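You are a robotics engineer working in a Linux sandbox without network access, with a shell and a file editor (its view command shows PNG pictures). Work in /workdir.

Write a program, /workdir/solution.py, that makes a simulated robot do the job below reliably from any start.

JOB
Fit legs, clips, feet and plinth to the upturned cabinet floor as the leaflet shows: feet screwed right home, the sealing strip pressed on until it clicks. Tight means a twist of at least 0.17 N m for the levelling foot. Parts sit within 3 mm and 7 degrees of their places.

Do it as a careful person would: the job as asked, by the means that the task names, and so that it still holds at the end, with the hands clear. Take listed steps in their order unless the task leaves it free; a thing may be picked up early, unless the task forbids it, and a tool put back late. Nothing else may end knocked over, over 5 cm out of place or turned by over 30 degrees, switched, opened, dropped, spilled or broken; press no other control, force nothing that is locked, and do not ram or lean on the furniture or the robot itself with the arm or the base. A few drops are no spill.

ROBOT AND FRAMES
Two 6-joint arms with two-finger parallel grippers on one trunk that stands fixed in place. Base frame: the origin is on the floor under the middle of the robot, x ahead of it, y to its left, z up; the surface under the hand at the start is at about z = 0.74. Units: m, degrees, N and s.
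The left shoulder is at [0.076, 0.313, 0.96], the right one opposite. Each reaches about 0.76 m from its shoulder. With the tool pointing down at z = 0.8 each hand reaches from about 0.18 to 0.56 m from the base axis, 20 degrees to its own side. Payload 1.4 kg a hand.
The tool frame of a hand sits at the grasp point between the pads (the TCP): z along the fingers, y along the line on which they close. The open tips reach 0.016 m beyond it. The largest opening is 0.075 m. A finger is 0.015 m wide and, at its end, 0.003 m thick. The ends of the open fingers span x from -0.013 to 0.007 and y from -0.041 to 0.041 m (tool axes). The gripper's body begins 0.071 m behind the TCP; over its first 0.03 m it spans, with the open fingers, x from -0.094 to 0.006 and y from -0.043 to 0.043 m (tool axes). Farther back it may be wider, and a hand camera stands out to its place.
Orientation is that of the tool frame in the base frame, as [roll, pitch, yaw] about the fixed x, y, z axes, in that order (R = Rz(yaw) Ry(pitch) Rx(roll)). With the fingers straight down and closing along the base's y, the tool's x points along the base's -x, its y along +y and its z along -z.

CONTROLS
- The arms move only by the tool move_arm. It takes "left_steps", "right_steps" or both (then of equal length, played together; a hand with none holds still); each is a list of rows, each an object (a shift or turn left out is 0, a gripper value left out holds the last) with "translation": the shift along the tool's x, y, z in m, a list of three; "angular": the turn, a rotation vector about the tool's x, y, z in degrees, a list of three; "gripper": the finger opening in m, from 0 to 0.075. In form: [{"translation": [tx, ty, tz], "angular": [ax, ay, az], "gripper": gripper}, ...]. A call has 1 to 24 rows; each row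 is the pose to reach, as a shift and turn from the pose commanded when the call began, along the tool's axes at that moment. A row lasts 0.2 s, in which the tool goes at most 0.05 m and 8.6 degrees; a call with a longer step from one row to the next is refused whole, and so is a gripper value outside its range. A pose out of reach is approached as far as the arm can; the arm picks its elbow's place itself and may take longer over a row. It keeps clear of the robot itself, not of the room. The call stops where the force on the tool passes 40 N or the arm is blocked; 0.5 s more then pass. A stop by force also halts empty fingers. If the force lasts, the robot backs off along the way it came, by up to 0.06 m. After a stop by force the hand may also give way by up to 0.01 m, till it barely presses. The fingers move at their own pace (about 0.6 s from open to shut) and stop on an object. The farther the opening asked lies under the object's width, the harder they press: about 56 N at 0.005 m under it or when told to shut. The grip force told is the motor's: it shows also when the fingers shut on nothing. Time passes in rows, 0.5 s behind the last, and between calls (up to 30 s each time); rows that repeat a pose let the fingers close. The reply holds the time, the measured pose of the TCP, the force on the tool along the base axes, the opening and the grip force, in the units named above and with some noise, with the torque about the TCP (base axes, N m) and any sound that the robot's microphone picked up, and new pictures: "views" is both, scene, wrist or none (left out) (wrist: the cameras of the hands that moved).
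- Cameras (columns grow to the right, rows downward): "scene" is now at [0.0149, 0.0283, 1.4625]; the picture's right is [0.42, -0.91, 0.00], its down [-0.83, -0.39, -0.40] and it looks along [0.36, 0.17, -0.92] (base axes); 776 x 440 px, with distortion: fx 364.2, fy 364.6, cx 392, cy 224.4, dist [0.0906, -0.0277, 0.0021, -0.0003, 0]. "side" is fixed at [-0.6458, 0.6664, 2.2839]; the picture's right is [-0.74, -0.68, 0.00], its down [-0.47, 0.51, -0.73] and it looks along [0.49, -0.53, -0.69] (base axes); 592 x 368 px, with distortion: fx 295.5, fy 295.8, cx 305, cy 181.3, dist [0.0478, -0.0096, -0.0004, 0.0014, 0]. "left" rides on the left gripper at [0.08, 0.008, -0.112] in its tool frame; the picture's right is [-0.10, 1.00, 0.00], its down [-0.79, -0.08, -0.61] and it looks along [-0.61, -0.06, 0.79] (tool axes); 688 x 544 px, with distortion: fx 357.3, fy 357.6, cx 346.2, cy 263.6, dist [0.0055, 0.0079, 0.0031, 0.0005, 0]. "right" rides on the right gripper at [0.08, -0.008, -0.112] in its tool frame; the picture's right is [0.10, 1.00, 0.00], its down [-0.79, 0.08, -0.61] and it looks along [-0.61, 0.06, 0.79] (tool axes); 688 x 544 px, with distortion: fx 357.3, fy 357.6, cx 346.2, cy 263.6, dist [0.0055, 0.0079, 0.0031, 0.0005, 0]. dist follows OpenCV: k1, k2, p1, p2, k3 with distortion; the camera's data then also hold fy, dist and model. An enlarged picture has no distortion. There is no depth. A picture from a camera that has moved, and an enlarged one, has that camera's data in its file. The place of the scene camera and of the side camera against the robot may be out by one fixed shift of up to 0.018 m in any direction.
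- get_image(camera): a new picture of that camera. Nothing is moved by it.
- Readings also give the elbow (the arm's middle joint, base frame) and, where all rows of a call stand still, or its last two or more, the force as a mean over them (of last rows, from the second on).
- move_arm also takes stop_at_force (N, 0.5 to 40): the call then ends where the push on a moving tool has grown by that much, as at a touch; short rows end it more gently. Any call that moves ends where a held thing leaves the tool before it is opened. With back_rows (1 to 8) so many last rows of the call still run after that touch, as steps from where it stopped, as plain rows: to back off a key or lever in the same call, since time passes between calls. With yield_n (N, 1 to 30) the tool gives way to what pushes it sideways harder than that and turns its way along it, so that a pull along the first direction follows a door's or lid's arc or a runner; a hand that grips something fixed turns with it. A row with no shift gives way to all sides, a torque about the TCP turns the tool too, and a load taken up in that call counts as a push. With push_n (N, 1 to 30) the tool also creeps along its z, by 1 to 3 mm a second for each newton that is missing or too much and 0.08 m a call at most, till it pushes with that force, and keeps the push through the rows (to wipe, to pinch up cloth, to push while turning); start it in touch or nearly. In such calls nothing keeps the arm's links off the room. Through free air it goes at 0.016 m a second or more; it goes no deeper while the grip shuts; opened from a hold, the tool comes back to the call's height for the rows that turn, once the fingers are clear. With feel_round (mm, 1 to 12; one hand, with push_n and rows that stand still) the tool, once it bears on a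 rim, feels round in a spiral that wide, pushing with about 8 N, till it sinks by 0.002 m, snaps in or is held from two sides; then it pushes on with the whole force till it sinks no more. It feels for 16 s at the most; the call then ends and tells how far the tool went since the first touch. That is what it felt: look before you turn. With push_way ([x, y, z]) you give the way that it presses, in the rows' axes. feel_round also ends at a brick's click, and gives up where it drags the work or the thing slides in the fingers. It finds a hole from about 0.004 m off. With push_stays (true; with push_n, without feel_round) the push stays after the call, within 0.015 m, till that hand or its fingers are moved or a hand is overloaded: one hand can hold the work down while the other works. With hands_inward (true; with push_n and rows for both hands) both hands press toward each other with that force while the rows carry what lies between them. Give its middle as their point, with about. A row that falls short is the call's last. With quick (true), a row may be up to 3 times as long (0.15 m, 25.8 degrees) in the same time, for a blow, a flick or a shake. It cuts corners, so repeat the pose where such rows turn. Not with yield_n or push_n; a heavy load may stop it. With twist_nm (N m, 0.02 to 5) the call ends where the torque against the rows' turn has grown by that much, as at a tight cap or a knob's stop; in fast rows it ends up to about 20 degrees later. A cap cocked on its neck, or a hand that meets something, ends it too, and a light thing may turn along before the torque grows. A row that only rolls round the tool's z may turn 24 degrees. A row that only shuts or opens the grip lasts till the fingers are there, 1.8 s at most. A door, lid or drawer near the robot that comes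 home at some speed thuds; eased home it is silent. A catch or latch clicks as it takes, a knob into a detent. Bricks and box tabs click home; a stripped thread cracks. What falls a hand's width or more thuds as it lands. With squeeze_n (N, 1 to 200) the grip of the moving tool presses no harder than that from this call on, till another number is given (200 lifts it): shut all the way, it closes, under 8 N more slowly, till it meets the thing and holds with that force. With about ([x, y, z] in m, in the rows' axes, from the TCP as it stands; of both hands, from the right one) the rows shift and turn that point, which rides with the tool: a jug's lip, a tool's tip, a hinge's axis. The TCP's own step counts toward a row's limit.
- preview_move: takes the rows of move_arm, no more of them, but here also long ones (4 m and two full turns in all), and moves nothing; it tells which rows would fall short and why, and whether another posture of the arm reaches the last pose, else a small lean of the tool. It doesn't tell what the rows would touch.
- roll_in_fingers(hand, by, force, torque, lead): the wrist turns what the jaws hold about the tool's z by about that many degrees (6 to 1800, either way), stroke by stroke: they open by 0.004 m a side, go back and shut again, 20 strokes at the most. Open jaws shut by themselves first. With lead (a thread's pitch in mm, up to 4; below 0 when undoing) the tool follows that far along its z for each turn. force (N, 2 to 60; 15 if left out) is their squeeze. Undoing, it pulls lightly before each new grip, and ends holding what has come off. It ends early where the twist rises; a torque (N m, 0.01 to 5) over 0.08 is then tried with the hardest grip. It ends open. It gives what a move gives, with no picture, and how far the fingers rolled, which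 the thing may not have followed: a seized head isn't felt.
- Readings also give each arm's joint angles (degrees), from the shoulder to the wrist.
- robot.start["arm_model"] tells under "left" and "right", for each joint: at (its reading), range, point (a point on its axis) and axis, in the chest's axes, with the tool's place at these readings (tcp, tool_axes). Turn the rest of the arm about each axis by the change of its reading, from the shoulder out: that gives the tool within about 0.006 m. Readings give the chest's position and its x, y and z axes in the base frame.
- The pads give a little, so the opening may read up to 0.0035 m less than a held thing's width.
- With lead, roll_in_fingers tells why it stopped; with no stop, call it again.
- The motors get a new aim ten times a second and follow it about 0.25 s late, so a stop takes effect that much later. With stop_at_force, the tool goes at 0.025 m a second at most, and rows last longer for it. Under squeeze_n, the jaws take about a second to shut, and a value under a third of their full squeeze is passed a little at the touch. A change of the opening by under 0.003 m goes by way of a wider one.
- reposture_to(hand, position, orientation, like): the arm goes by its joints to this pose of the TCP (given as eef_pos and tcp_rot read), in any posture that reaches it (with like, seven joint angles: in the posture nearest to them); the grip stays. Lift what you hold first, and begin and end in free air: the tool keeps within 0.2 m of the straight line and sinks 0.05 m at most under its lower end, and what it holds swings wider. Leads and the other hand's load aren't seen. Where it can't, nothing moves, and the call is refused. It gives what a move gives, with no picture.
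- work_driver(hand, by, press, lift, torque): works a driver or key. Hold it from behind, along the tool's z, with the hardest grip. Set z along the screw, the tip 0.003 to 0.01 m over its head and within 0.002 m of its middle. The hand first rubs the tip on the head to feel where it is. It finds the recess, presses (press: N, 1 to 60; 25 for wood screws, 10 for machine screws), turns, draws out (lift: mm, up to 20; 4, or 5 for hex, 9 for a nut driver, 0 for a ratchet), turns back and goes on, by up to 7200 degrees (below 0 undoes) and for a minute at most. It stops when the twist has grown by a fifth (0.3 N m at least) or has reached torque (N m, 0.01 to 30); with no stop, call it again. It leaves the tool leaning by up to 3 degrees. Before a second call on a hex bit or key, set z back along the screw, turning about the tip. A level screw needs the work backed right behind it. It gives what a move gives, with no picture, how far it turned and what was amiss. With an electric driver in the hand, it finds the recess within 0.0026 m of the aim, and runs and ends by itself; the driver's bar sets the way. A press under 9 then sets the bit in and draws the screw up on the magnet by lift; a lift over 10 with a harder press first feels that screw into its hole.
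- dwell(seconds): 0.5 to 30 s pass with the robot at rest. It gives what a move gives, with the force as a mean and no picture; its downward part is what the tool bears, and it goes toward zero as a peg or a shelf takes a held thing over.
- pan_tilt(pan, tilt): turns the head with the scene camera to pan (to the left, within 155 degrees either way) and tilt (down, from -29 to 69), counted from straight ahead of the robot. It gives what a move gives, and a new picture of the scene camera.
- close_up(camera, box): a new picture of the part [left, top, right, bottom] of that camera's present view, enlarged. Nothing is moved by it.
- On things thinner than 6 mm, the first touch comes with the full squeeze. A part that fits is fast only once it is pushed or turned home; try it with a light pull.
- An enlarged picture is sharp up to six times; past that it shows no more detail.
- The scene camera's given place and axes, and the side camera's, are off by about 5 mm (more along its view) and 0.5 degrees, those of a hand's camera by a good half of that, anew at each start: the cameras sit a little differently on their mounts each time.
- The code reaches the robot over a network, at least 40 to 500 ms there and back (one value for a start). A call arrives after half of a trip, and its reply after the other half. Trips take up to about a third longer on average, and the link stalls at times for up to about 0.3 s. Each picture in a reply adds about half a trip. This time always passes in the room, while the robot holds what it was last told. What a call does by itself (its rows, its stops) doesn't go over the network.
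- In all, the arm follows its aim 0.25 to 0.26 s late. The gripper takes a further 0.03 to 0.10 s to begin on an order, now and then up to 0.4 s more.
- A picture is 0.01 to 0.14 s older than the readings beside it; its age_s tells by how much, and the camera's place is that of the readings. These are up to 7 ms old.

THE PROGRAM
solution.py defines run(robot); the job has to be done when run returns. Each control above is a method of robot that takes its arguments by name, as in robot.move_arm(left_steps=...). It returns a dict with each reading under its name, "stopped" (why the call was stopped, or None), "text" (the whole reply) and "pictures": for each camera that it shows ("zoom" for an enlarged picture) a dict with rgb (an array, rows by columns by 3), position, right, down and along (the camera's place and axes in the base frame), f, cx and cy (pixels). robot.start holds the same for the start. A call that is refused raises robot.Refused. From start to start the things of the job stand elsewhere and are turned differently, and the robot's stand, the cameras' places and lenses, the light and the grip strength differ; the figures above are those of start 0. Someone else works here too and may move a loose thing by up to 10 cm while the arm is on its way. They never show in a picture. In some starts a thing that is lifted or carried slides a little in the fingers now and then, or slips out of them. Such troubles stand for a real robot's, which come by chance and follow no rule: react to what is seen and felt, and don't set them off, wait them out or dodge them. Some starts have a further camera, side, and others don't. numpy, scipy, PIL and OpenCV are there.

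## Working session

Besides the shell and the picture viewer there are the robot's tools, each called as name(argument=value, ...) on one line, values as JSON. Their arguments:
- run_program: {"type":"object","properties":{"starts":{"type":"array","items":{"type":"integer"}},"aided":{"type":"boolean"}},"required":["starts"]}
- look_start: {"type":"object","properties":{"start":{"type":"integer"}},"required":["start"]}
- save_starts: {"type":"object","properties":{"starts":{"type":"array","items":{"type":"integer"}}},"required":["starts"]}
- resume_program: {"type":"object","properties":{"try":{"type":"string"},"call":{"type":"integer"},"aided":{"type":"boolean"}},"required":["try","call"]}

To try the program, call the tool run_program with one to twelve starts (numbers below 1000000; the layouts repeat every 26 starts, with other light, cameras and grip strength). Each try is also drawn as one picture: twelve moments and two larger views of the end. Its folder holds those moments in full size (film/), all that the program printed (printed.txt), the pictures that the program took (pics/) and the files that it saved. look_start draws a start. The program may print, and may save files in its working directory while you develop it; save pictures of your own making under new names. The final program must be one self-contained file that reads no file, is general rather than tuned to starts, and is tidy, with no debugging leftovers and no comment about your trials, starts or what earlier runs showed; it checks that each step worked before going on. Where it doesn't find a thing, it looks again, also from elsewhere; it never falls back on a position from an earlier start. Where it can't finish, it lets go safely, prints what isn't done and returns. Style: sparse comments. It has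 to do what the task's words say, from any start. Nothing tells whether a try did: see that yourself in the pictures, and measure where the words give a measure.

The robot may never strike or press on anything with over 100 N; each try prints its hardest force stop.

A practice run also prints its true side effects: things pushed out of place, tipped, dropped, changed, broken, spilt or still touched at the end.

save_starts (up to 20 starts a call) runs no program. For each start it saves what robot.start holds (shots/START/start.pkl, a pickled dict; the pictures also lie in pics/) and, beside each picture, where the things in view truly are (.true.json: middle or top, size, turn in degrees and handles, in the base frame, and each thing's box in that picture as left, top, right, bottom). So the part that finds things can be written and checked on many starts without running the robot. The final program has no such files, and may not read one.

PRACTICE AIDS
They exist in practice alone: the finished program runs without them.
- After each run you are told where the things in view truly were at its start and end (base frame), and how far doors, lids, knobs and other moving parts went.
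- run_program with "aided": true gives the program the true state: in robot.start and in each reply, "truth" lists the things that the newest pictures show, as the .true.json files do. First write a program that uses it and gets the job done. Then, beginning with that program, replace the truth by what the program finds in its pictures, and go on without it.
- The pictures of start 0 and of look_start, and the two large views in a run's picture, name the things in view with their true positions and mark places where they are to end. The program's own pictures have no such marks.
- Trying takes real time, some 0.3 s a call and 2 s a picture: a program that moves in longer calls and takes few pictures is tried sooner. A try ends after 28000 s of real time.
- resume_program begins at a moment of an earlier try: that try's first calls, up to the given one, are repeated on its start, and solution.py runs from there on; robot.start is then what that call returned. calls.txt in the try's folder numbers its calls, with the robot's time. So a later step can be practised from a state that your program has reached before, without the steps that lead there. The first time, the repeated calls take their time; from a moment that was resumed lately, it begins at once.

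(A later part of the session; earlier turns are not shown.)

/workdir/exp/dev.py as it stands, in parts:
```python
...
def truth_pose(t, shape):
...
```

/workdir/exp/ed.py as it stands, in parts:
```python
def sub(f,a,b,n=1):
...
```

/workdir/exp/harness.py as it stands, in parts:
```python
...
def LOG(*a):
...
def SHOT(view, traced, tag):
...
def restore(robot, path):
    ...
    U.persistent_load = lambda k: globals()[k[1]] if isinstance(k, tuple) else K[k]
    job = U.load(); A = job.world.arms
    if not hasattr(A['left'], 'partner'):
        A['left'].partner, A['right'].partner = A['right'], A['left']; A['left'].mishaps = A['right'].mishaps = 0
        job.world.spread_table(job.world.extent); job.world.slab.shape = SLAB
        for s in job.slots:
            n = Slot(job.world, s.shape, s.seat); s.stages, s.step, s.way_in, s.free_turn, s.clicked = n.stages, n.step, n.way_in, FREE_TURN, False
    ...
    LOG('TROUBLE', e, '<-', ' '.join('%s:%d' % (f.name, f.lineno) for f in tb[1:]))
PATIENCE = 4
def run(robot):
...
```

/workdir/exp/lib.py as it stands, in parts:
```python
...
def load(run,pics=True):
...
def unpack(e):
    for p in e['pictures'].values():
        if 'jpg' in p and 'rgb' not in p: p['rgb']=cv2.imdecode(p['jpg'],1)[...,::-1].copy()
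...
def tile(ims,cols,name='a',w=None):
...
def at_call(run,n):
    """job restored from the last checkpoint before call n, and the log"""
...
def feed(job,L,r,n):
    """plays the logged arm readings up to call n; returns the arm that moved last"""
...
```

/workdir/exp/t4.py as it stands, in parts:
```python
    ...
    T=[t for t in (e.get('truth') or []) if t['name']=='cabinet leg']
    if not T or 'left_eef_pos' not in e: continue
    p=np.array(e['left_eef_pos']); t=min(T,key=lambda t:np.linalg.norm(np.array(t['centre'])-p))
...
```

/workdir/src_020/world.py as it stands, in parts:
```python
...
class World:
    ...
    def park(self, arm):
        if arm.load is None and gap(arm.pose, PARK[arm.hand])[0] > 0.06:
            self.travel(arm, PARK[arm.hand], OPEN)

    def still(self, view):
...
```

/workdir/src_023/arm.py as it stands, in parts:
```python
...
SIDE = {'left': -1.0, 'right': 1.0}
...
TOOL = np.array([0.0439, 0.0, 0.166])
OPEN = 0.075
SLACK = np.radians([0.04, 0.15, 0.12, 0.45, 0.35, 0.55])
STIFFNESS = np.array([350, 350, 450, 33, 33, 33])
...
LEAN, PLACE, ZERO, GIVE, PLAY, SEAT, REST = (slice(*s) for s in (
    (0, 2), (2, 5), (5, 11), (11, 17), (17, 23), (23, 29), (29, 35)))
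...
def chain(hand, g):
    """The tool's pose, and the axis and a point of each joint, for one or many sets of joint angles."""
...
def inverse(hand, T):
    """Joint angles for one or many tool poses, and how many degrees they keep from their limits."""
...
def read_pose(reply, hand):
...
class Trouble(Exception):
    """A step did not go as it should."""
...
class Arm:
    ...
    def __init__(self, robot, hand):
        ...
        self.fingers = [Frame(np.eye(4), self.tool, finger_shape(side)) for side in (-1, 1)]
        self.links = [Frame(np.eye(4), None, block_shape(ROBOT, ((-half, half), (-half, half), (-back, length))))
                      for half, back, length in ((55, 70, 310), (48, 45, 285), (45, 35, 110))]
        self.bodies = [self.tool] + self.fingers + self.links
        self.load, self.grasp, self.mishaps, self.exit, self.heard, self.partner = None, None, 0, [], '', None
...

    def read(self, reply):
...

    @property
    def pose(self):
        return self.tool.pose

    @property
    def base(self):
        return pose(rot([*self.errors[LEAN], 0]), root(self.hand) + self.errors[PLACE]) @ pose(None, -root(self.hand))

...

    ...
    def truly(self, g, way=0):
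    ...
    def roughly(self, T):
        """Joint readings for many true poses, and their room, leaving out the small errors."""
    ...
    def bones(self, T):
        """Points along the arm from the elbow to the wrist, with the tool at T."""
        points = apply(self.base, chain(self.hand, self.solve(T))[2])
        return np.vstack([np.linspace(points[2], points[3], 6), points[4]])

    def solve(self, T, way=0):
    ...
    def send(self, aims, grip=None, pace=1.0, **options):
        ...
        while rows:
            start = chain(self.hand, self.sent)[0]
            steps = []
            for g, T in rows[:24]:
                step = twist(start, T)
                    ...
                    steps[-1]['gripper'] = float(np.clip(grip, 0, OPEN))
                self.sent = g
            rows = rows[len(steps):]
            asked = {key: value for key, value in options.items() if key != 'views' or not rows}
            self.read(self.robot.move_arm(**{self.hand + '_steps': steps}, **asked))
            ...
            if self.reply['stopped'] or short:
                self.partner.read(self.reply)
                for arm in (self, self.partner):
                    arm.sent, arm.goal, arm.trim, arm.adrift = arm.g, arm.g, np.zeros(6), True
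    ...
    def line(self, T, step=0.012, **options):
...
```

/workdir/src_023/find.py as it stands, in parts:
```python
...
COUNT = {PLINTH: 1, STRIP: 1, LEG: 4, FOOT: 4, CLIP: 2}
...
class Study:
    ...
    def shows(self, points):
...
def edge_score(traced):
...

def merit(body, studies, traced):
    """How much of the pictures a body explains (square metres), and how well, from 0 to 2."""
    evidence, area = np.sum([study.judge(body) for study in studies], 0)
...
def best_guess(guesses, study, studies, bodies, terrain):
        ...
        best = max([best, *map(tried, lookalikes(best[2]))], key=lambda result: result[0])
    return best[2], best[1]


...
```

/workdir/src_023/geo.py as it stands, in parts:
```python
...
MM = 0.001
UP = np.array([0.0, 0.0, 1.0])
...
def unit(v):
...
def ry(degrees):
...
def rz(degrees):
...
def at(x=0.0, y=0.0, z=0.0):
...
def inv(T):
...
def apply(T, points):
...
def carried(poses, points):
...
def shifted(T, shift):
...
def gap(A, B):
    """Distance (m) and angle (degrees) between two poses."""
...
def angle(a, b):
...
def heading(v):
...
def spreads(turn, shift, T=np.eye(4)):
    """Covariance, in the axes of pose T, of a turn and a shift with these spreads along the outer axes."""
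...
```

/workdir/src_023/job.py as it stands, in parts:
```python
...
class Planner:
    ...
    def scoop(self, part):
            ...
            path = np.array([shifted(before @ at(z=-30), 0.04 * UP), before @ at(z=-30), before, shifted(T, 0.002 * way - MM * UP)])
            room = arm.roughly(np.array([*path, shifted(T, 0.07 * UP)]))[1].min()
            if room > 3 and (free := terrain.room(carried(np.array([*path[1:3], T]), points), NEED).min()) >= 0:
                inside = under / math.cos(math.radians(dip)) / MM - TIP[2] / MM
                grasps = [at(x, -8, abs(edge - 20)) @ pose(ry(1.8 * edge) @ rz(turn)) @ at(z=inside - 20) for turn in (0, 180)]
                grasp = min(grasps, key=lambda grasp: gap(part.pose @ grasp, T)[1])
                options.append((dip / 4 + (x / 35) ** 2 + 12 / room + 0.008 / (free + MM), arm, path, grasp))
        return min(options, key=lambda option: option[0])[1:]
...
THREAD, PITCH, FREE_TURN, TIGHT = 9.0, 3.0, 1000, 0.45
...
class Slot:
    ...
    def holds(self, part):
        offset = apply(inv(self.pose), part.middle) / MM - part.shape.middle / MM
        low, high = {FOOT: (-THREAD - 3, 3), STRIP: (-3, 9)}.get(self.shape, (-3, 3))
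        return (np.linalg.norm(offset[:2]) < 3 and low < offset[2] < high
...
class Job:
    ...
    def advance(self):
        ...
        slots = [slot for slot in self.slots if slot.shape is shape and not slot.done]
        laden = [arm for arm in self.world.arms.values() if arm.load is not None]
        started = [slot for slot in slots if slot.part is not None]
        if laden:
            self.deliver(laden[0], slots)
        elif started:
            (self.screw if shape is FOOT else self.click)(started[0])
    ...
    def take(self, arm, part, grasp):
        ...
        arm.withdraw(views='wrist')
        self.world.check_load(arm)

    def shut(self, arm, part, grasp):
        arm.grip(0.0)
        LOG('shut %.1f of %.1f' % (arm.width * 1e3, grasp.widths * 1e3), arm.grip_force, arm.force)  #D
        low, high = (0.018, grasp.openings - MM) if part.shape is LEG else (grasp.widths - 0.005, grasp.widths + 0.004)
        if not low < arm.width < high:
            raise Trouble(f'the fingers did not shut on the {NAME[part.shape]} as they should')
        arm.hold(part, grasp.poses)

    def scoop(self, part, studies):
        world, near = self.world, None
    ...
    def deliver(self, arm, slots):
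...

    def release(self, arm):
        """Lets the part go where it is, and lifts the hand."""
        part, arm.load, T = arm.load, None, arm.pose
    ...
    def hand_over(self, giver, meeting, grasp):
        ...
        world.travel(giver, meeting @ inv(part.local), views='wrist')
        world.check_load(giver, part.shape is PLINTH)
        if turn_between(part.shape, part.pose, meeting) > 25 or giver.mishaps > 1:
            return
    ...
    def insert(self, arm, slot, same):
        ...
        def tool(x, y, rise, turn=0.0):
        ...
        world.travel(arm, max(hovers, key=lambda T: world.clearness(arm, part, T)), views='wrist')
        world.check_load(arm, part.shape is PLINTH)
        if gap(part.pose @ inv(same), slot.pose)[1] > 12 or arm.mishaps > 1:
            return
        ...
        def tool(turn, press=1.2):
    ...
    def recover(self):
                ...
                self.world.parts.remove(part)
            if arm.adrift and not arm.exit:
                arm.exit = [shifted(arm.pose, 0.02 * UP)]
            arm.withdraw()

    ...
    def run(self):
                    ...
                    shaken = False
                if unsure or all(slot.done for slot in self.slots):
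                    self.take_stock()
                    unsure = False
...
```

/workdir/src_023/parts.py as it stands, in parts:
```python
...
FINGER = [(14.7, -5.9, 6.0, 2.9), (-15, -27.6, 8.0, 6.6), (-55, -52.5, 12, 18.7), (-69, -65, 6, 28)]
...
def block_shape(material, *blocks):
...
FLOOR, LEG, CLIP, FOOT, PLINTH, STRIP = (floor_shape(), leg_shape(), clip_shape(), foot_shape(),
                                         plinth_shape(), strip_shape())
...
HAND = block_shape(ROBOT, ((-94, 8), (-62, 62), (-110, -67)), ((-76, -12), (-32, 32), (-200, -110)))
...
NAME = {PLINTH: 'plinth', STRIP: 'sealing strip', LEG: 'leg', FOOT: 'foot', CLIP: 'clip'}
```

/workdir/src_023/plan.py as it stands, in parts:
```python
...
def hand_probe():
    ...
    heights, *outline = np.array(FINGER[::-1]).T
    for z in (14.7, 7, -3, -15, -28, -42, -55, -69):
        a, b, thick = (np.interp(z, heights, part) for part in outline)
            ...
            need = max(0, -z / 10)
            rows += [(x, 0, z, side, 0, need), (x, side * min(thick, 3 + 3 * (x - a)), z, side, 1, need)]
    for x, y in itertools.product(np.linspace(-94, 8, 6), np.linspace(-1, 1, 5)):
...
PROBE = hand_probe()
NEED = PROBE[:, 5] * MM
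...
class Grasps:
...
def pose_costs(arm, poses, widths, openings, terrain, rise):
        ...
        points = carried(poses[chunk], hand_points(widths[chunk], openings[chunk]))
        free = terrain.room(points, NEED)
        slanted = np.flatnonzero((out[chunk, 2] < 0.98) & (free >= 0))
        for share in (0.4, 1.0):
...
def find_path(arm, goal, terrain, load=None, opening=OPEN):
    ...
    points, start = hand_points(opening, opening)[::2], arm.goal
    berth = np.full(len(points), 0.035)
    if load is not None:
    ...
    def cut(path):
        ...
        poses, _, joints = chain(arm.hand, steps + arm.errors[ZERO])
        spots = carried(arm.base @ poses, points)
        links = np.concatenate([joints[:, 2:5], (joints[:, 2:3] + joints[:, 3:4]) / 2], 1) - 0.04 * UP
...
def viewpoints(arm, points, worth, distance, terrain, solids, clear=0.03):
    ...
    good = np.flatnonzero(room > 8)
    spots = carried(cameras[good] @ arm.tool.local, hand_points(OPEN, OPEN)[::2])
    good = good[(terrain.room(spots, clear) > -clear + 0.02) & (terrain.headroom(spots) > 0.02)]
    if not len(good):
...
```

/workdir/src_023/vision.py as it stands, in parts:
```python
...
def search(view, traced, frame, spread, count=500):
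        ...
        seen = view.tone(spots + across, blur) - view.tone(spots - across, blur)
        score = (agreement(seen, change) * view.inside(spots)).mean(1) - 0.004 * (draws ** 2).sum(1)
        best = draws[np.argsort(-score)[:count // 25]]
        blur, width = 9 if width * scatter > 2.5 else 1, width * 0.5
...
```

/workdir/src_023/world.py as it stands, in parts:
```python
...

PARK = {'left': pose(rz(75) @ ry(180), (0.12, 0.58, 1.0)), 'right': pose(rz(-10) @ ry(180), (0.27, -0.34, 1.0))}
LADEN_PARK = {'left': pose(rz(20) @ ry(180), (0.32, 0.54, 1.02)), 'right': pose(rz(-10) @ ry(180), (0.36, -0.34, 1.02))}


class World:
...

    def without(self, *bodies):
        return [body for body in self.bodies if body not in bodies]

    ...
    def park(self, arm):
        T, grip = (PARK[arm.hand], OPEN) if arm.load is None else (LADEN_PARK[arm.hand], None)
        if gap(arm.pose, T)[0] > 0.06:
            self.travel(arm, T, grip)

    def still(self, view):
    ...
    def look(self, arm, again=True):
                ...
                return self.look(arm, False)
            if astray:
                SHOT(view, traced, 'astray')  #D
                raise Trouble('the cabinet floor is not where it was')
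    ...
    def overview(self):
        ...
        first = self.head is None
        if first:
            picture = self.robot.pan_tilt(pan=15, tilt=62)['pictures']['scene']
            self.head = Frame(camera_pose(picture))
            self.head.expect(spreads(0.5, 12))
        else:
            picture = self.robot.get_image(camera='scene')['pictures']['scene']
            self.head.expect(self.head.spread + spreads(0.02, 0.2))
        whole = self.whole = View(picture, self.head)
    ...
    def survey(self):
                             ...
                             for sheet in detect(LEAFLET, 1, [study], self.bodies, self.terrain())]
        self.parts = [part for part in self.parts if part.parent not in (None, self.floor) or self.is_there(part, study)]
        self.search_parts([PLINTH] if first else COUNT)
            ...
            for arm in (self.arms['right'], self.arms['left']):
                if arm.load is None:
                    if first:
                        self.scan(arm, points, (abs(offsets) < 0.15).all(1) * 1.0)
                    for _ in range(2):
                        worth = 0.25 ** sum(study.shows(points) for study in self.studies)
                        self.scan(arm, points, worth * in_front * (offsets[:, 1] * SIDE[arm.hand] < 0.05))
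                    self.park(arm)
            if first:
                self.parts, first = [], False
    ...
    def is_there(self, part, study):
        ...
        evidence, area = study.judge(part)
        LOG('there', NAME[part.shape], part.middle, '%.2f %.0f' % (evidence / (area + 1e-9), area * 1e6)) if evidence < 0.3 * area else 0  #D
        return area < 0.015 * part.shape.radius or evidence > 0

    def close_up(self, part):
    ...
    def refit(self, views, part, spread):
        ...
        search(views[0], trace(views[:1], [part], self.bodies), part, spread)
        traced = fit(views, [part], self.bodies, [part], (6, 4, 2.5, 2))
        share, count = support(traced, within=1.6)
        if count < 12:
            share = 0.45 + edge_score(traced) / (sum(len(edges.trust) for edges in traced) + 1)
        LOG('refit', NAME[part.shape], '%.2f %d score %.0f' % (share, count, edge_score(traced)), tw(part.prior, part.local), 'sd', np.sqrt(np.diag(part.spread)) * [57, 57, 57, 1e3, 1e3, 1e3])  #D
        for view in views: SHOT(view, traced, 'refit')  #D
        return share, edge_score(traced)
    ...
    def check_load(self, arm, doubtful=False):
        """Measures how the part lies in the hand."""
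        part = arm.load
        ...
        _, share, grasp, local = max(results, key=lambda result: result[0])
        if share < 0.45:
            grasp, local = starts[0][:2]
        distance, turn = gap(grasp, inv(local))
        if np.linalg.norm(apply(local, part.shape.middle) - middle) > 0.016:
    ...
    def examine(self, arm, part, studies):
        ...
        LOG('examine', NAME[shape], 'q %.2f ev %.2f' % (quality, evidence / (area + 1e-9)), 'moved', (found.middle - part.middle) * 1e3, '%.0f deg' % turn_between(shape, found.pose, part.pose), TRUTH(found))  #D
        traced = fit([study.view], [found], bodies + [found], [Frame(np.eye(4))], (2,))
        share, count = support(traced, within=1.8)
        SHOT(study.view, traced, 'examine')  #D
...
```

View /workdir/out/a.png

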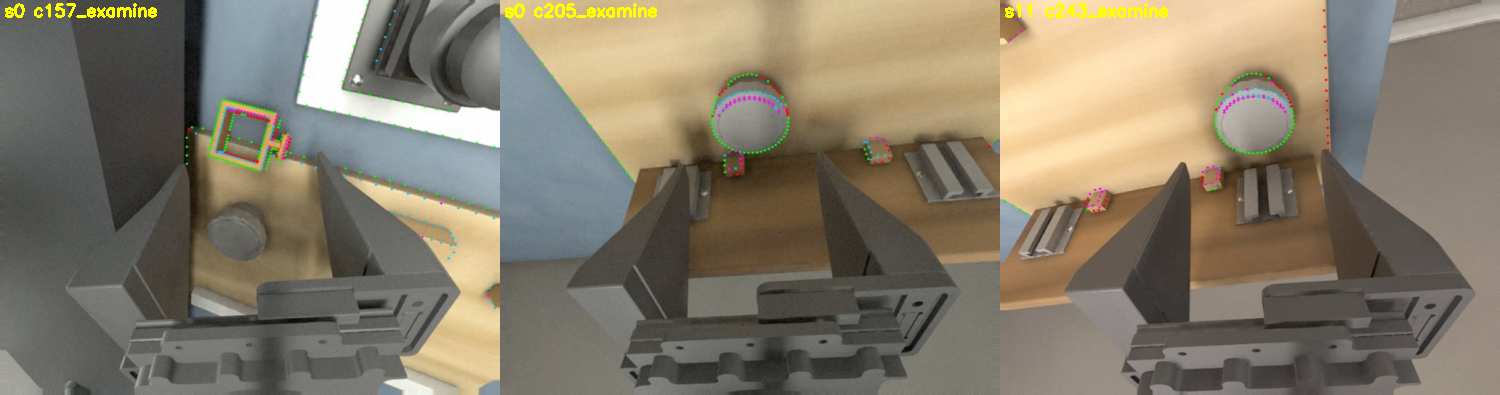

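```bash
cd /workdir; grep -n "FINGER =" -A12 src/parts.py | head -40; cat > /tmp/a.py <<'E'
exec(open('/workdir/exp/lib.py').read())
for run,n in (('024_start0',210),('024_start11',248)):
    job,L,r=at_call(run,n); w=job.world
    arm=feed(job,L,r,n)
    pl=w.loose(PLINTH)[0]; 
    T=[t for e in L[:n] for t in e.get('truth',[]) if t['name']=='plinth'][-1]; F=[t for e in L[:n] for t in e.get('truth',[]) if t['name']=='cabinet floor'][-1]
    print(run,'plinth est',pl.middle,'tilt',angle(pl.pose[:3,2],UP),heading(pl.pose[:3,0]),'true',apply(w.floor.pose@inv(truth_pose(F,FLOOR)),T['centre']),T['tilt'],T['yaw'])
    pts=apply(arm.pose,hand_points(0.061,0.061)); d=Solids([pl]).distance(pts,1.0); i=d.argmin(); print(' closest',d[i]*1e3,PROBE[i],'room',w.terrain().room(pts[None],NEED))
    f,m=arm.force,arm.moment; r0=np.cross(f,m)/(f@f); t=(0.852-arm.pose[2,3]-r0[2])/f[2]; print(' contact in tool',arm.pose[:3,:3].T@(r0+t*f)*1e3)
E
python3 /tmp/a.py
```

```text
96:FINGER = [(14.7, -5.9, 6.0, 2.9), (-15, -27.6, 8.0, 6.6), (-55, -52.5, 12, 18.7), (-69, -65, 6, 28)]
97-
98-
99-def finger_shape(side):
100-    s = Shape(4)
101-    cuts = [[(a, 0, z), (b, 0, z), (b, side * thick, z), (0.7 * a + 0.3 * b, side * thick, z)]
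102-            for z, a, b, thick in FINGER]
103-    for near, far in zip(cuts, cuts[1:]):
104-        s.solid(ROBOT, near + far)
105-    for near, far in zip(cuts, cuts[1:3]):
106-        for i in range(3):
107-            s.line(near[i], far[i])
108-    s.line(cuts[0][0], cuts[0][1])
024_start0 plinth est [0.33 0.67 0.8 ] tilt 0.39159681157988496 -179.19960831729028 true [0.33 0.67 0.8 ] 0 -179.0
 closest 16.447445260951877 [-35.69  -3.   -28.    -1.     1.     2.8 ] room [-0.]
 contact in tool [-68.35 -46.67 -49.78]
024_start11 plinth est [0.52 0.6  0.8 ] tilt 0.18744823743463931 -177.04249887615302 true [0.52 0.6  0.8 ] 0 -177.0
 closest 17.851045466487747 [-65.    0.  -69.    1.    0.    6.9] room [0.]
 contact in tool [-61.78  41.02 -52.28]
```

```bash
cd /workdir; sed -n 108,125p src/parts.py; grep -l "reach" runs/024_start*/out.txt | tr '\n' ' '; cat > /tmp/a.py <<'E'
exec(open('/workdir/exp/lib.py').read())
import re
ims=[]
for s in (2,5,15,18,24,25,0,7,11):
    run=f'024_start{s}'
    ns=[int(l[1:].split()[0])-4 for l in open(f'/workdir/runs/{run}/out.txt') if '] reach' in l]
    for n in ns[:2]:
        job,L,r=at_call(run,n); w=job.world; arm=feed(job,L,r,n)
        if arm.picture is None: continue
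        g=arm.partner; v=View(arm.picture,arm.camera)
        eye=apply(inv(g.pose),arm.camera.pose[:3,3])*1e3
        im=(255*(v.rgb/255.)**0.5).astype(np.uint8)
        for side in(-1,1):
            for col,k in (((0,255,0),0),((255,0,0),1),((0,200,255),2),((255,255,0),3)):
                P=[[(a,0,z),(b,0,z),(b,side*t,z),(0.7*a+0.3*b,side*t,z)][k] for z,a,b,t in FINGER]
                q=v.project(apply(g.pose,np.array(P)*MM+[0,side*g.width/2,0]))[0]
                cv2.polylines(im,[q.astype(np.int32)],False,col,1,cv2.LINE_AA)
        cv2.putText(im,f'{s}:{n} {eye.round()}',(5,20),0,.6,(0,255,255),2)
        if v.inside(v.project(apply(g.pose,np.array([-0.05,0,-0.055])))[0],40): ims.append((eye[0],im[:400]))
ims.sort(key=lambda e:e[0]); print([round(e[0]) for e in ims])
tile([e[1] for e in ims[:4]],2)
E
python3 /tmp/a.py
```

```text
    s.line(cuts[0][0], cuts[0][1])
    return s.done()


def block_shape(material, *blocks):
    s = Shape()
    for block in blocks:
        s.block(material, *block)
    return s.done()


FLOOR, LEG, CLIP, FOOT, PLINTH, STRIP = (floor_shape(), leg_shape(), clip_shape(), foot_shape(),
                                         plinth_shape(), strip_shape())
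LEAFLET, LEAFLET_STAND = leaflet_shape(WHITE), leaflet_shape(UNKNOWN)
HAND = block_shape(ROBOT, ((-94, 8), (-62, 62), (-110, -67)), ((-76, -12), (-32, 32), (-200, -110)))
SLAB = block_shape(ROBOT, ((-150, 144), (-420, 420), (810, 842)), *(((0, 120), (y, y + 120), (842, 1010)) for y in (-360, 240)))
SLAB_SHADE = block_shape(ROBOT, ((-150, 176), (-445, 445), (810, 860)))
NAME = {PLINTH: 'plinth', STRIP: 'sealing strip', LEG: 'leg', FOOT: 'foot', CLIP: 'clip'}
runs/024_start0/out.txt runs/024_start14/out.txt runs/024_start15/out.txt runs/024_start18/out.txt runs/024_start2/out.txt runs/024_start22/out.txt runs/024_start24/out.txt runs/024_start25/out.txt runs/024_start5/out.txt runs/024_start6/out.txt runs/024_start7/out.txt [-183, -181, -175, -167, -140, 179, 184, 209]
```

View /workdir/out/a.png

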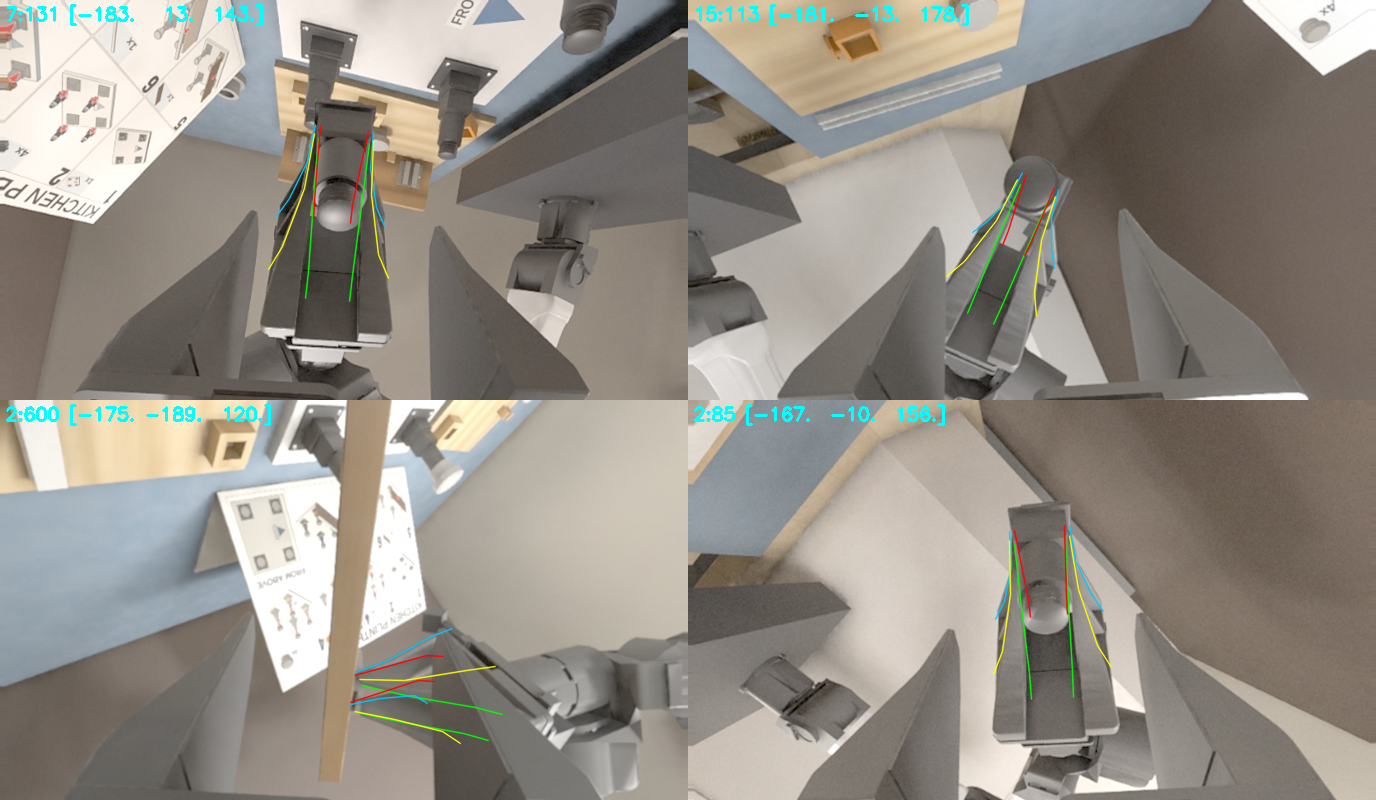

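```bash
cd /workdir; cat > /tmp/a.py <<'E'
exec(open('/workdir/exp/lib.py').read())
C=[]
for run in ['024_start%d'%s for s in (2,5,6,11,0)]+['023_start%d'%s for s in (2,5,6,15,25,20)]+['022_start1']:
    L=load(run,False); last=L[0]
    for n,e in enumerate(L):
        if 't' in e and 'left_eef_pos' in e: last=e
        for c,p in e['pictures'].items():
            for h in SIDE:
                if c==h or c=='side' or n<25: continue
                T=read_pose(last,h); K=camera_pose(p); q=apply(inv(K)@T,np.array([-0.045,0,-0.04]))
                if q[2]<0.05: continue
                u=q[:2]/q[2]*p['f']+[p['cx'],p['cy']]
                eye=apply(inv(T),K[:3,3])-[-0.045,0,-0.04]
                size=(776,440) if c in('scene','zoom') else (688,330)
                if (u>60).all() and (u<np.array(size)-60).all() and p['f']/q[2]>1000: C.append((abs(unit(eye)[1]),run,n,c,h))
C.sort(reverse=True); print(C[:6]); ims=[]; seen=set()
for _,run,n,c,h in C:
    if (run,n//8) in seen: continue
    seen.add((run,n//8))
    job,L,r=at_call(run,n); w=job.world; feed(job,L,r,n); a=w.arms[h]; p=unpack(L[n])['pictures'][c]
    v=View(p,w.arms[c].camera if c in SIDE else w.head)
    side=np.sign(apply(inv(a.pose),v.frame.pose[:3,3])[1])
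    X,Z=np.meshgrid(np.arange(-125,35,1/2.5),np.arange(-115,35,1/2.5))
    P=np.stack([X,0*X+side*(a.width/2/MM+8),Z],-1)*MM
    im=lookup((255*(v.rgb/255.)**0.5).astype(np.uint8),v.project(apply(a.pose,P))[0]).copy()
    px=lambda x,z:(int((x+125)*2.5),int((z+115)*2.5))
    for x in range(-120,30,20): cv2.putText(im,str(x),px(x-4,33),0,.35,(255,255,0)); cv2.line(im,px(x,25),px(x,29),(255,255,0))
    for z in range(-100,30,20): cv2.putText(im,str(z),px(-125,z+2),0,.35,(255,255,0))
    for k in (1,2): cv2.polylines(im,[np.array([px(f[k],f[0]) for f in FINGER])],False,(0,255,0))
    cv2.polylines(im,[np.array([px(-94,-71),px(6,-71),px(6,-101),px(-94,-101)])],True,(255,0,0))
    ims.append(im)
    if len(ims)==3: break
tile(ims,3)
E
python3 /tmp/a.py
```

```text
[(np.float64(0.9524157537202785), '022_start1', 91, 'right', 'left'), (np.float64(0.9354957947259569), '024_start6', 635, 'zoom', 'right'), (np.float64(0.8847939159801625), '023_start6', 45, 'zoom', 'right'), (np.float64(0.8622655921954826), '024_start2', 611, 'zoom', 'right'), (np.float64(0.7604994843374568), '023_start2', 65, 'zoom', 'left'), (np.float64(0.7047902320184433), '024_start0', 633, 'zoom', 'left')]
```

View /workdir/out/a.png

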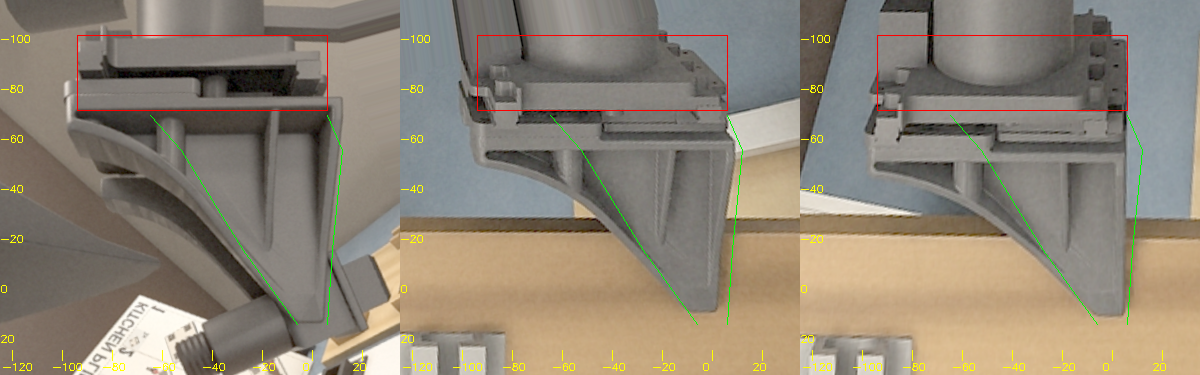

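```bash
cd /workdir; grep -n "class Frame" -A48 src/geo.py | grep -v '^[0-9]*-$' | head -60; grep -n "class Shape" -A12 src/shape.py; grep -n "Shape(" src/parts.py; grep -n "fingers\|\.strong\|\.change" src/*.py | grep -v "the fingers" | cut -c1-140; cat exp/ed.py
```

```text
8:class Shape:
9-    """Convex solids, given in mm, and the edges by which they are found in pictures."""
10-
11-    def __init__(self, spacing=4.0):
12-        self.spacing = spacing
13-        self.solids, self.lines, self.barrels = [], [], []
14-
15-    def solid(self, material, corners):
16-        self.solids.append((material, np.asarray(corners, float) * MM))
17-
18-    def line(self, a, b):
19-        a, b = np.asarray(a, float), np.asarray(b, float)
20-        count = int(np.clip(np.linalg.norm(b - a) / self.spacing + 0.37, 1, 30))
12:    s = Shape(6)
26:    s = Shape(6)
37:    s = Shape(3)
49:    s = Shape(2.5)
57:    s = Shape(3)
66:    s = Shape(5)
77:    s = Shape(6)
87:    s = Shape(8)
100:    s = Shape(4)
113:    s = Shape()
src/arm.py:103:        self.fingers = [Frame(np.eye(4), self.tool, finger_shape(side)) for side in (-1, 1)]
src/arm.py:106:        self.bodies = [self.tool] + self.fingers + self.links
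src/arm.py:124:        for side, finger in zip((-1, 1), self.fingers):
src/job.py:71:                                                   for side, finger in zip((-1, 1), giver.fingers) for more in (0, 0.02)])
src/job.py:572:        """Presses the strip on with shut fingers, in the middle and toward its ends."""
src/plan.py:30:    """The probe's points in the tool's frame, for fingers that sweep between two widths."""
src/plan.py:67:        """The room between the open fingers and the part; 0 where the hand, open or shut, would be in its way."""
src/vision.py:156:        self.change, self.strong, self.materials = change[good], strong[good], material[:, good]
src/vision.py:179:        score = np.where(self.strong[:, None], agreement(seen, self.change[:, None]), plain)
src/vision.py:242:    hits = [(edges.trust * (abs(edges.misses()) < within))[edges.strong] > 0.3
src/vision.py:256:    parts = [(apply(e.body.pose, e.local[e.strong]), e.normal[e.strong], e.change[e.strong]) for e in traced]
src/world.py:270:        arm.camera.local, arm.lens.hiders = T @ inv(arm.tool.local), [arm.tool, *arm.fingers, Frame(self.slab.pose, None, S
def sub(f,a,b,n=1):
    f='/workdir/src/'+f+'.py' if '/' not in f else f
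    s=open(f).read(); assert s.count(a)>=1,(f,a); assert n!=1 or s.count(a)==1,('many',f,a); open(f,'w').write(s.replace(a,b) )
```

```bash
cd /workdir; grep -h "class Frame" -A46 src/*.py | grep -v '^$' | head -44; cat > /tmp/e3.py <<'E'
exec(open('/workdir/exp/ed.py').read())
# fingers
s=open('/workdir/src/parts.py').read()
a=s.index('FINGER = ['); b=s.index('def block_shape')
s=s[:a]+'''FINGER = [(14.7, -5.9, 6.0, 2.9), (-15, -27.6, 8.0, 6.6), (-42, -58, 10.7, 14.5), (-55, -90, 12, 18.7), (-69, -95, 6, 28)]


def finger_shape(side):
    s = Shape()
    cuts = [[(a, 0, z), (b, 0, z), (b, side * thick, z), (a + 3, side * thick, z)] for z, a, b, thick in FINGER]
    for near, far in zip(cuts, cuts[1:]):
        s.solid(ROBOT, near + far)
    return s.done()


'''+s[b:]
open('/workdir/src/parts.py','w').write(s)
sub('plan','(14.7, 7, -3, -15, -28, -42, -55, -69)','(14.7, 7, -3, -15, -28, -42, -49, -55, -69)')
sub('plan','(x, side * min(thick, 3 + 3 * (x - a)), z, side, 1, need)','(x, side * thick, z, side, 1, need)')
# wrist motor
sub('arm','''        self.links = [Frame(np.eye(4), None, block_shape(ROBOT, ((-half, half), (-half, half), (-back, length))))
                      for half, back, length in ((55, 70, 310), (48, 45, 285), (45, 35, 110))]
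''','''        self.links = [Frame(np.eye(4), None, block_shape(ROBOT, *blocks)) for blocks in LINKS]
''')
sub('arm','''OPEN = 0.075
''','''LINKS = [[((-55, 55), (-55, 55), (-70, 310))], [((-48, 48), (-48, 48), (-45, 285))],
         [((-45, 45), (-45, 45), (-35, 110)), ((-100, -45), (-35, 35), (39, 109))]]
OPEN = 0.075
''')
sub('arm','''        points = apply(self.base, chain(self.hand, self.solve(T))[2])
        return np.vstack([np.linspace(points[2], points[3], 6), points[4]])
''','''        points = apply(self.base, chain(self.hand, g := self.solve(T))[2])
        return np.vstack([np.linspace(points[2], points[3], 6), points[4], (points[4] + 2 * self.motor(g).mean(0)) / 3])

    def motor(self, g):
        """The corners of the motor that stands out from the wrist, for one or many sets of joint readings."""
        _, axes, points = chain(self.hand, g + self.errors[ZERO])
        out, across = axes[..., 4:5, :], axes[..., 3:4, :]
        corners = across * [[1], [1], [-1], [-1]] + np.cross(out, across) * [[1], [-1], [1], [-1]]
        return apply(self.base, points[..., 4:5, :] - 0.1 * out + 0.034 * corners)
''')
sub('plan','''        free = terrain.room(points, NEED)
''','''        free = np.minimum(terrain.room(points, NEED), terrain.room(arm.motor(g[chunk]), 0.012))
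''')
sub('plan','berth = np.full(len(points), 0.035)','berth = np.full(4 + len(points), 0.035)')
sub('plan','spots = carried(arm.base @ poses, points)','spots = np.concatenate([arm.motor(steps), carried(arm.base @ poses, points)], 1)')
sub('plan','''    spots = carried(cameras[good] @ arm.tool.local, hand_points(OPEN, OPEN)[::2])
''','''    spots = np.concatenate([arm.motor(g[good]), carried(cameras[good] @ arm.tool.local, hand_points(OPEN, OPEN)[::2])], 1)
''')
sub('job','''            room = arm.roughly(np.array([*path, shifted(T, 0.07 * UP)]))[1].min()
            if room > 3 and (free := terrain.room(carried(np.array([*path[1:3], T]), points), NEED).min()) >= 0:
''','''            g, room = arm.roughly(np.array([*path, shifted(T, 0.07 * UP)]))
            if room.min() <= 3 or terrain.room(arm.motor(g), 0.012).min() < 0:
                continue
            if (free := terrain.room(carried(np.array([*path[1:3], T]), points), NEED).min()) >= 0:
''')
sub('job','12 / room + 0.008 / (free + MM), arm, path','12 / room.min() + 0.008 / (free + MM), arm, path')
# stops
sub('arm','''            start = chain(self.hand, self.sent)[0]
            steps = []
''','''            start, steps, way = chain(self.hand, self.sent)[0], [], [self.sent]
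''')
sub('arm','''                self.sent = g
            rows = rows[len(steps):]
''','''                way.append(g)
            rows, self.sent = rows[len(steps):], way[-1]
''')
sub('arm','''                self.partner.read(self.reply)
''','''                reached = np.linalg.norm(way - self.g, axis=1).argmin()
                self.exit = self.exit or [self.truly(way[max(reached - 1, 0)])]
                self.partner.read(self.reply)
''')
sub('job','''            if arm.adrift and not arm.exit:
                arm.exit = [shifted(arm.pose, 0.02 * UP)]
''','')
# parking
sub('world','''PARK = {'left': pose(rz(75) @ ry(180), (0.12, 0.58, 1.0)), 'right': pose(rz(-10) @ ry(180), (0.27, -0.34, 1.0))}
LADEN_PARK = {'left': pose(rz(20) @ ry(180), (0.32, 0.54, 1.02)), 'right': pose(rz(-10) @ ry(180), (0.36, -0.34, 1.02))}
''','''PARK = {'left': pose(rz(75) @ ry(180), (0.12, 0.58, 1.0)), 'right': pose(rz(-10) @ ry(135), (0.29, -0.34, 1.19))}
''')
sub('world','''        T, grip = (PARK[arm.hand], OPEN) if arm.load is None else (LADEN_PARK[arm.hand], None)
        if gap(arm.pose, T)[0] > 0.06:
            self.travel(arm, T, grip)
''','''        if arm.load is None and gap(arm.pose, PARK[arm.hand])[0] > 0.06:
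            self.travel(arm, PARK[arm.hand], OPEN)
''')
sub('world','''                if arm.load is None:
                    if first:
                        self.scan(arm, points, (abs(offsets) < 0.15).all(1) * 1.0)
                    for _ in range(2):
                        worth = 0.25 ** sum(study.shows(points) for study in self.studies)
                        self.scan(arm, points, worth * in_front * (offsets[:, 1] * SIDE[arm.hand] < 0.05))
                    self.park(arm)
''','''                if first:
                    self.scan(arm, points, (abs(offsets) < 0.15).all(1) * 1.0)
                for _ in range(2):
                    worth = 0.25 ** sum(study.shows(points) for study in self.studies)
                    self.scan(arm, points, worth * in_front * (offsets[:, 1] * SIDE[arm.hand] < 0.05))
                self.park(arm)
''')
sub('world','if part.parent not in (None, self.floor) or self.is_there(part, study)]','if self.is_there(part, study)]')
sub('job','''                if unsure or all(slot.done for slot in self.slots):
''','''                if unsure and not self.world.laden or all(slot.done for slot in self.slots):
''')
sub('job','''        laden = [arm for arm in self.world.arms.values() if arm.load is not None]
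''','')
sub('job','''        if laden:
            self.deliver(laden[0], slots)
''','''        if self.world.laden:
            self.deliver(self.world.laden, slots)
''')
sub('world','''    def without(self, *bodies):
''','''    @property
    def laden(self):
        return next((arm for arm in self.arms.values() if arm.load is not None), None)

    def without(self, *bodies):
''')
# astray
sub('world','''            if astray:
                SHOT''','''            if astray and abs(apply(inv(self.floor.pose), arm.pose[:3, 3])[:2]).max() < 0.15:
                SHOT''')
# held edges
sub('vision','''        self.change, self.strong, self.materials = change[good], strong[good], material[:, good]
''','''        self.changes, self.strong, self.materials = change[None, good], strong[good], material[:, good]
        self.clear = self.strong
        if body.parent is not None and body.parent.shape is HAND:
            # A held part may lie in the hand's deep shade, and show against anything in the room.
            shade = (own[0, good, None] * 1.0 - own[1, good, None]) * [1.0, 0, 0]
            self.changes = np.concatenate([self.changes, self.changes + shade])
            self.clear = self.strong | (self.materials == UNKNOWN).any(0)
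''')
sub('vision','agreement(seen, self.change[:, None]), plain)','agreement(seen, self.changes[:, :, None]).max(0), plain)')
sub('vision','within))[edges.strong] > 0.3','within))[edges.clear] > 0.3')
sub('vision','''    parts = [(apply(e.body.pose, e.local[e.strong]), e.normal[e.strong], e.change[e.strong]) for e in traced]
    if sum(len(part[0]) for part in parts) < 8:
        return
    points, normal, change = (np.concatenate(part) for part in zip(*parts))
    some = np.linspace(0, len(points) - 1, min(len(points), 130)).astype(int)
    points, normal, change = points[some], normal[some], change[some].astype(np.float32)
''','''    if sum(edges.clear.sum() for edges in traced) < 8:
        return
    parts = [(apply(e.body.pose, e.local), e.normal, e.changes.swapaxes(0, 1), e.strong, e.clear) for e in traced]
    points, normal, changes, strong, clear = (np.concatenate(part) for part in zip(*parts))
    some = np.flatnonzero(clear)[np.linspace(0, clear.sum() - 1, min(clear.sum(), 130)).astype(int)]
    points, normal, changes, strong = points[some], normal[some], changes[some].astype(np.float32), strong[some]
''')
sub('vision','''        score = (agreement(seen, change) * view.inside(spots)).mean(1) - 0.004 * (draws ** 2).sum(1)
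''','''        score = agreement(seen, changes.swapaxes(0, 1)[:, None]).max(0)
        score[:, ~strong] = np.minimum(np.linalg.norm(seen[:, ~strong], axis=-1), 0.7)
        score = (score * view.inside(spots)).mean(1) - 0.004 * (draws ** 2).sum(1)
''')
sub('find','''def merit(body, studies, traced):
''','''def matched(views, body, bodies, radius=2.5):
    traced = trace(views, [body], bodies, 600)
    for edges in traced:
        edges.match(radius)
    return traced


def slide(views, body, bodies):
    """Moves a long body along itself to where its ends show, and fits it there."""
    start, scores = body.local, {}
    for shift in range(-100, 101, 4):
        body.local = start @ at(x=shift)
        scores[shift] = edge_score(matched(views, body, bodies, 3)) - 3 * (abs(shift) > 4)
    body.local = start @ at(x=max(scores, key=scores.get))
    body.expect(body.spread + spreads(0.1, (4, 0.1, 0.1)))
    return fit(views, [body], bodies, [body], (4, 2.5, 2))


def merit(body, studies, traced):
''')
sub('find','''    return best[2], best[1]
''','''        if shape in (PLINTH, STRIP):
            return best[2], merit(best[2], studies, slide(views, best[2], bodies + [best[2]]))[1]
    return best[2], best[1]
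''')
sub('world','''        traced = fit(views, [part], self.bodies, [part], (6, 4, 2.5, 2))
        share, count = support(traced, within=1.6)
        if count < 12:
            share = 0.45 +''','''        traced = fit(views, [part], self.bodies, [part], (6, 4, 2.5, 2))
        if part.shape in (PLINTH, STRIP) and edge_score(traced) > 0:
            traced = slide(views, part, self.bodies)
        share, count = support(traced, within=1.6)
        if count < 12:
            share = 0.6 +''')
sub('world','''        traced = fit([study.view], [found], bodies + [found], [Frame(np.eye(4))], (2,))
''','''        traced = matched([study.view], found, bodies + [found], 2)
''')
sub('world','''        LOG('there', NAME[part.shape], part.middle, '%.2f %.0f' % (evidence / (area + 1e-9), area * 1e6)) if evidence < 0.3 * area else 0  #D
        return area < 0.015 * part.shape.radius or evidence > 0
''','''        share, count = support(matched([study.view], part, self.bodies, 3), within=2.5)
        LOG('there', NAME[part.shape], part.middle, '%.2f %.0f' % (evidence / (area + 1e-9), area * 1e6), '%.2f %d' % (share, count)) if evidence < 0.3 * area else 0  #D
        return area < 0.015 * part.shape.radius or evidence > 0 or count > 12 and share > (0.7 if part.parent is None else 0.5)
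''')
# check_load tells
sub('world','"""Measures how the part lies in the hand."""','"""Measures how the part lies in the hand. False where the pictures do not show it there."""')
sub('world','''        if share < 0.45:
            raise Trouble(f'the {NAME[part.shape]} is not seen in the hand')
''','''        return share >= 0.45
''')
sub('job','''        try:
            self.world.check_load(arm)
        except Trouble:
            arm.exit = [arm.pose]
            with contextlib.suppress(Stopped):
                arm.line(shifted(rest, -0.01 * UP) @ inv(part.local), 0.003, stop_at_force=7)
        else:
            arm.exit = [arm.pose]
            arm.line(shifted(rest, 0.008 * UP) @ inv(part.local))
            arm.line(shifted(rest, -0.002 * UP) @ inv(part.local), 0.003)
''','''        seen, arm.exit = self.world.check_load(arm), [arm.pose]
        if seen:
            arm.line(shifted(rest, 0.008 * UP) @ inv(part.local))
            arm.line(shifted(rest, -0.002 * UP) @ inv(part.local), 0.003)
        else:
            with contextlib.suppress(Stopped):
                arm.line(shifted(rest, -0.01 * UP) @ inv(part.local), 0.003, stop_at_force=7)
''')
sub('job','''        world.check_load(giver, part.shape is PLINTH)
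''','''        self.confirm(giver, part.shape is PLINTH)
''')
sub('job','''        world.check_load(arm, part.shape is PLINTH)
''','''        self.confirm(arm, part.shape is PLINTH)
''')
sub('job','''        else:
            world.check_load(arm)
        arm.heard''','''        else:
            self.confirm(arm)
        arm.heard''')
sub('job','''    def release(self, arm):
''','''    def confirm(self, arm, doubtful=False):
        if not self.world.check_load(arm, doubtful):
            raise Trouble(f'the {NAME[arm.load.shape]} is not seen in the hand')

    def release(self, arm):
''')
sub('job','{FOOT: (-THREAD - 3, 3), STRIP','{FOOT: (-THREAD - 3, 8), STRIP')
sub('/workdir/exp/harness.py','PATIENCE = 4','PATIENCE = 7')
sub('/workdir/exp/harness.py',"    job = U.load(); A = job.world.arms\n","    job = U.load(); A = job.world.arms\n    for a in A.values():\n        for f, side in zip(a.fingers, (-1, 1)): f.shape = finger_shape(side)\n        for f, b in zip(a.links, LINKS): f.shape = block_shape(ROBOT, *b)\n")
E
python3 /tmp/e3.py && ./build.sh exp/dev.py exp/harness.py && python3 -c "
exec(open('/workdir/exp/lib.py').read())
for h in PARK: g,r=inverse(h,PARK[h]); print(np.degrees(g),r,chain(h,g)[2][2:5])
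print(len(PROBE),[len(usual_grasps(s).costs) for s in COUNT])"
```

```text
class Frame:
    """A pose that rides on its parent; a fit pulls it toward its prior by its weight."""
    def __init__(self, local, parent=None, shape=None, name=''):
        self.local, self.parent, self.shape, self.name = local, parent, shape, name
        self.spread = spreads(10, 20)
        self.expect()
    @property
    def pose(self):
        return self.local if self.parent is None else self.parent.pose @ self.local
    @property
    def middle(self):
        return apply(self.pose, self.shape.middle)
    def put(self, T, parent=None):
        self.parent = parent
        self.local = T if parent is None else inv(parent.pose) @ T
    def expect(self, spread=None):
        self.spread = self.spread if spread is None else spread
        self.prior, self.weight = self.local, np.linalg.inv(self.spread)
    def doubt(self, turn, shift):
        self.spread = self.spread + spreads(turn, shift)
    def rides(self, other):
        return self is other or (self.parent is not None and self.parent.rides(other))
class Solids:
    """The solids of some bodies as they stand now, for rays and distances."""
    def __init__(self, bodies):
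        planes, centres = [], []
        for body in bodies:
            T = body.pose
            planes.append(body.shape.planes @ inv(T))
            centres.append(apply(T, body.shape.centres))
        self.planes, self.centres = np.concatenate(planes), np.concatenate(centres)
        self.radii = np.concatenate([b.shape.radii for b in bodies])
        self.materials = np.concatenate([b.shape.materials for b in bodies] + [[UNKNOWN]])
        self.owner = np.concatenate([[i] * len(b.shape.radii) for i, b in enumerate(bodies)] + [[-1]])
    def cast(self, eye, rays):
        """Distance, solid and face normal where each unit ray first hits."""
2734 solution.py
[77.52 12.91 85.69 81.4   0.    2.52] 6.602537834356121 [[0.08 0.38 1.22]
 [0.13 0.62 1.24]
 [0.13 0.62 1.17]]
[ -9.79 -21.47  78.03  78.43   0.15   0.15] 9.565136730935897 [[-0.02 -0.29  1.21]
 [ 0.15 -0.32  1.39]
 [ 0.2  -0.33  1.34]]
320 [328, 896, 600, 912, 1008]
```

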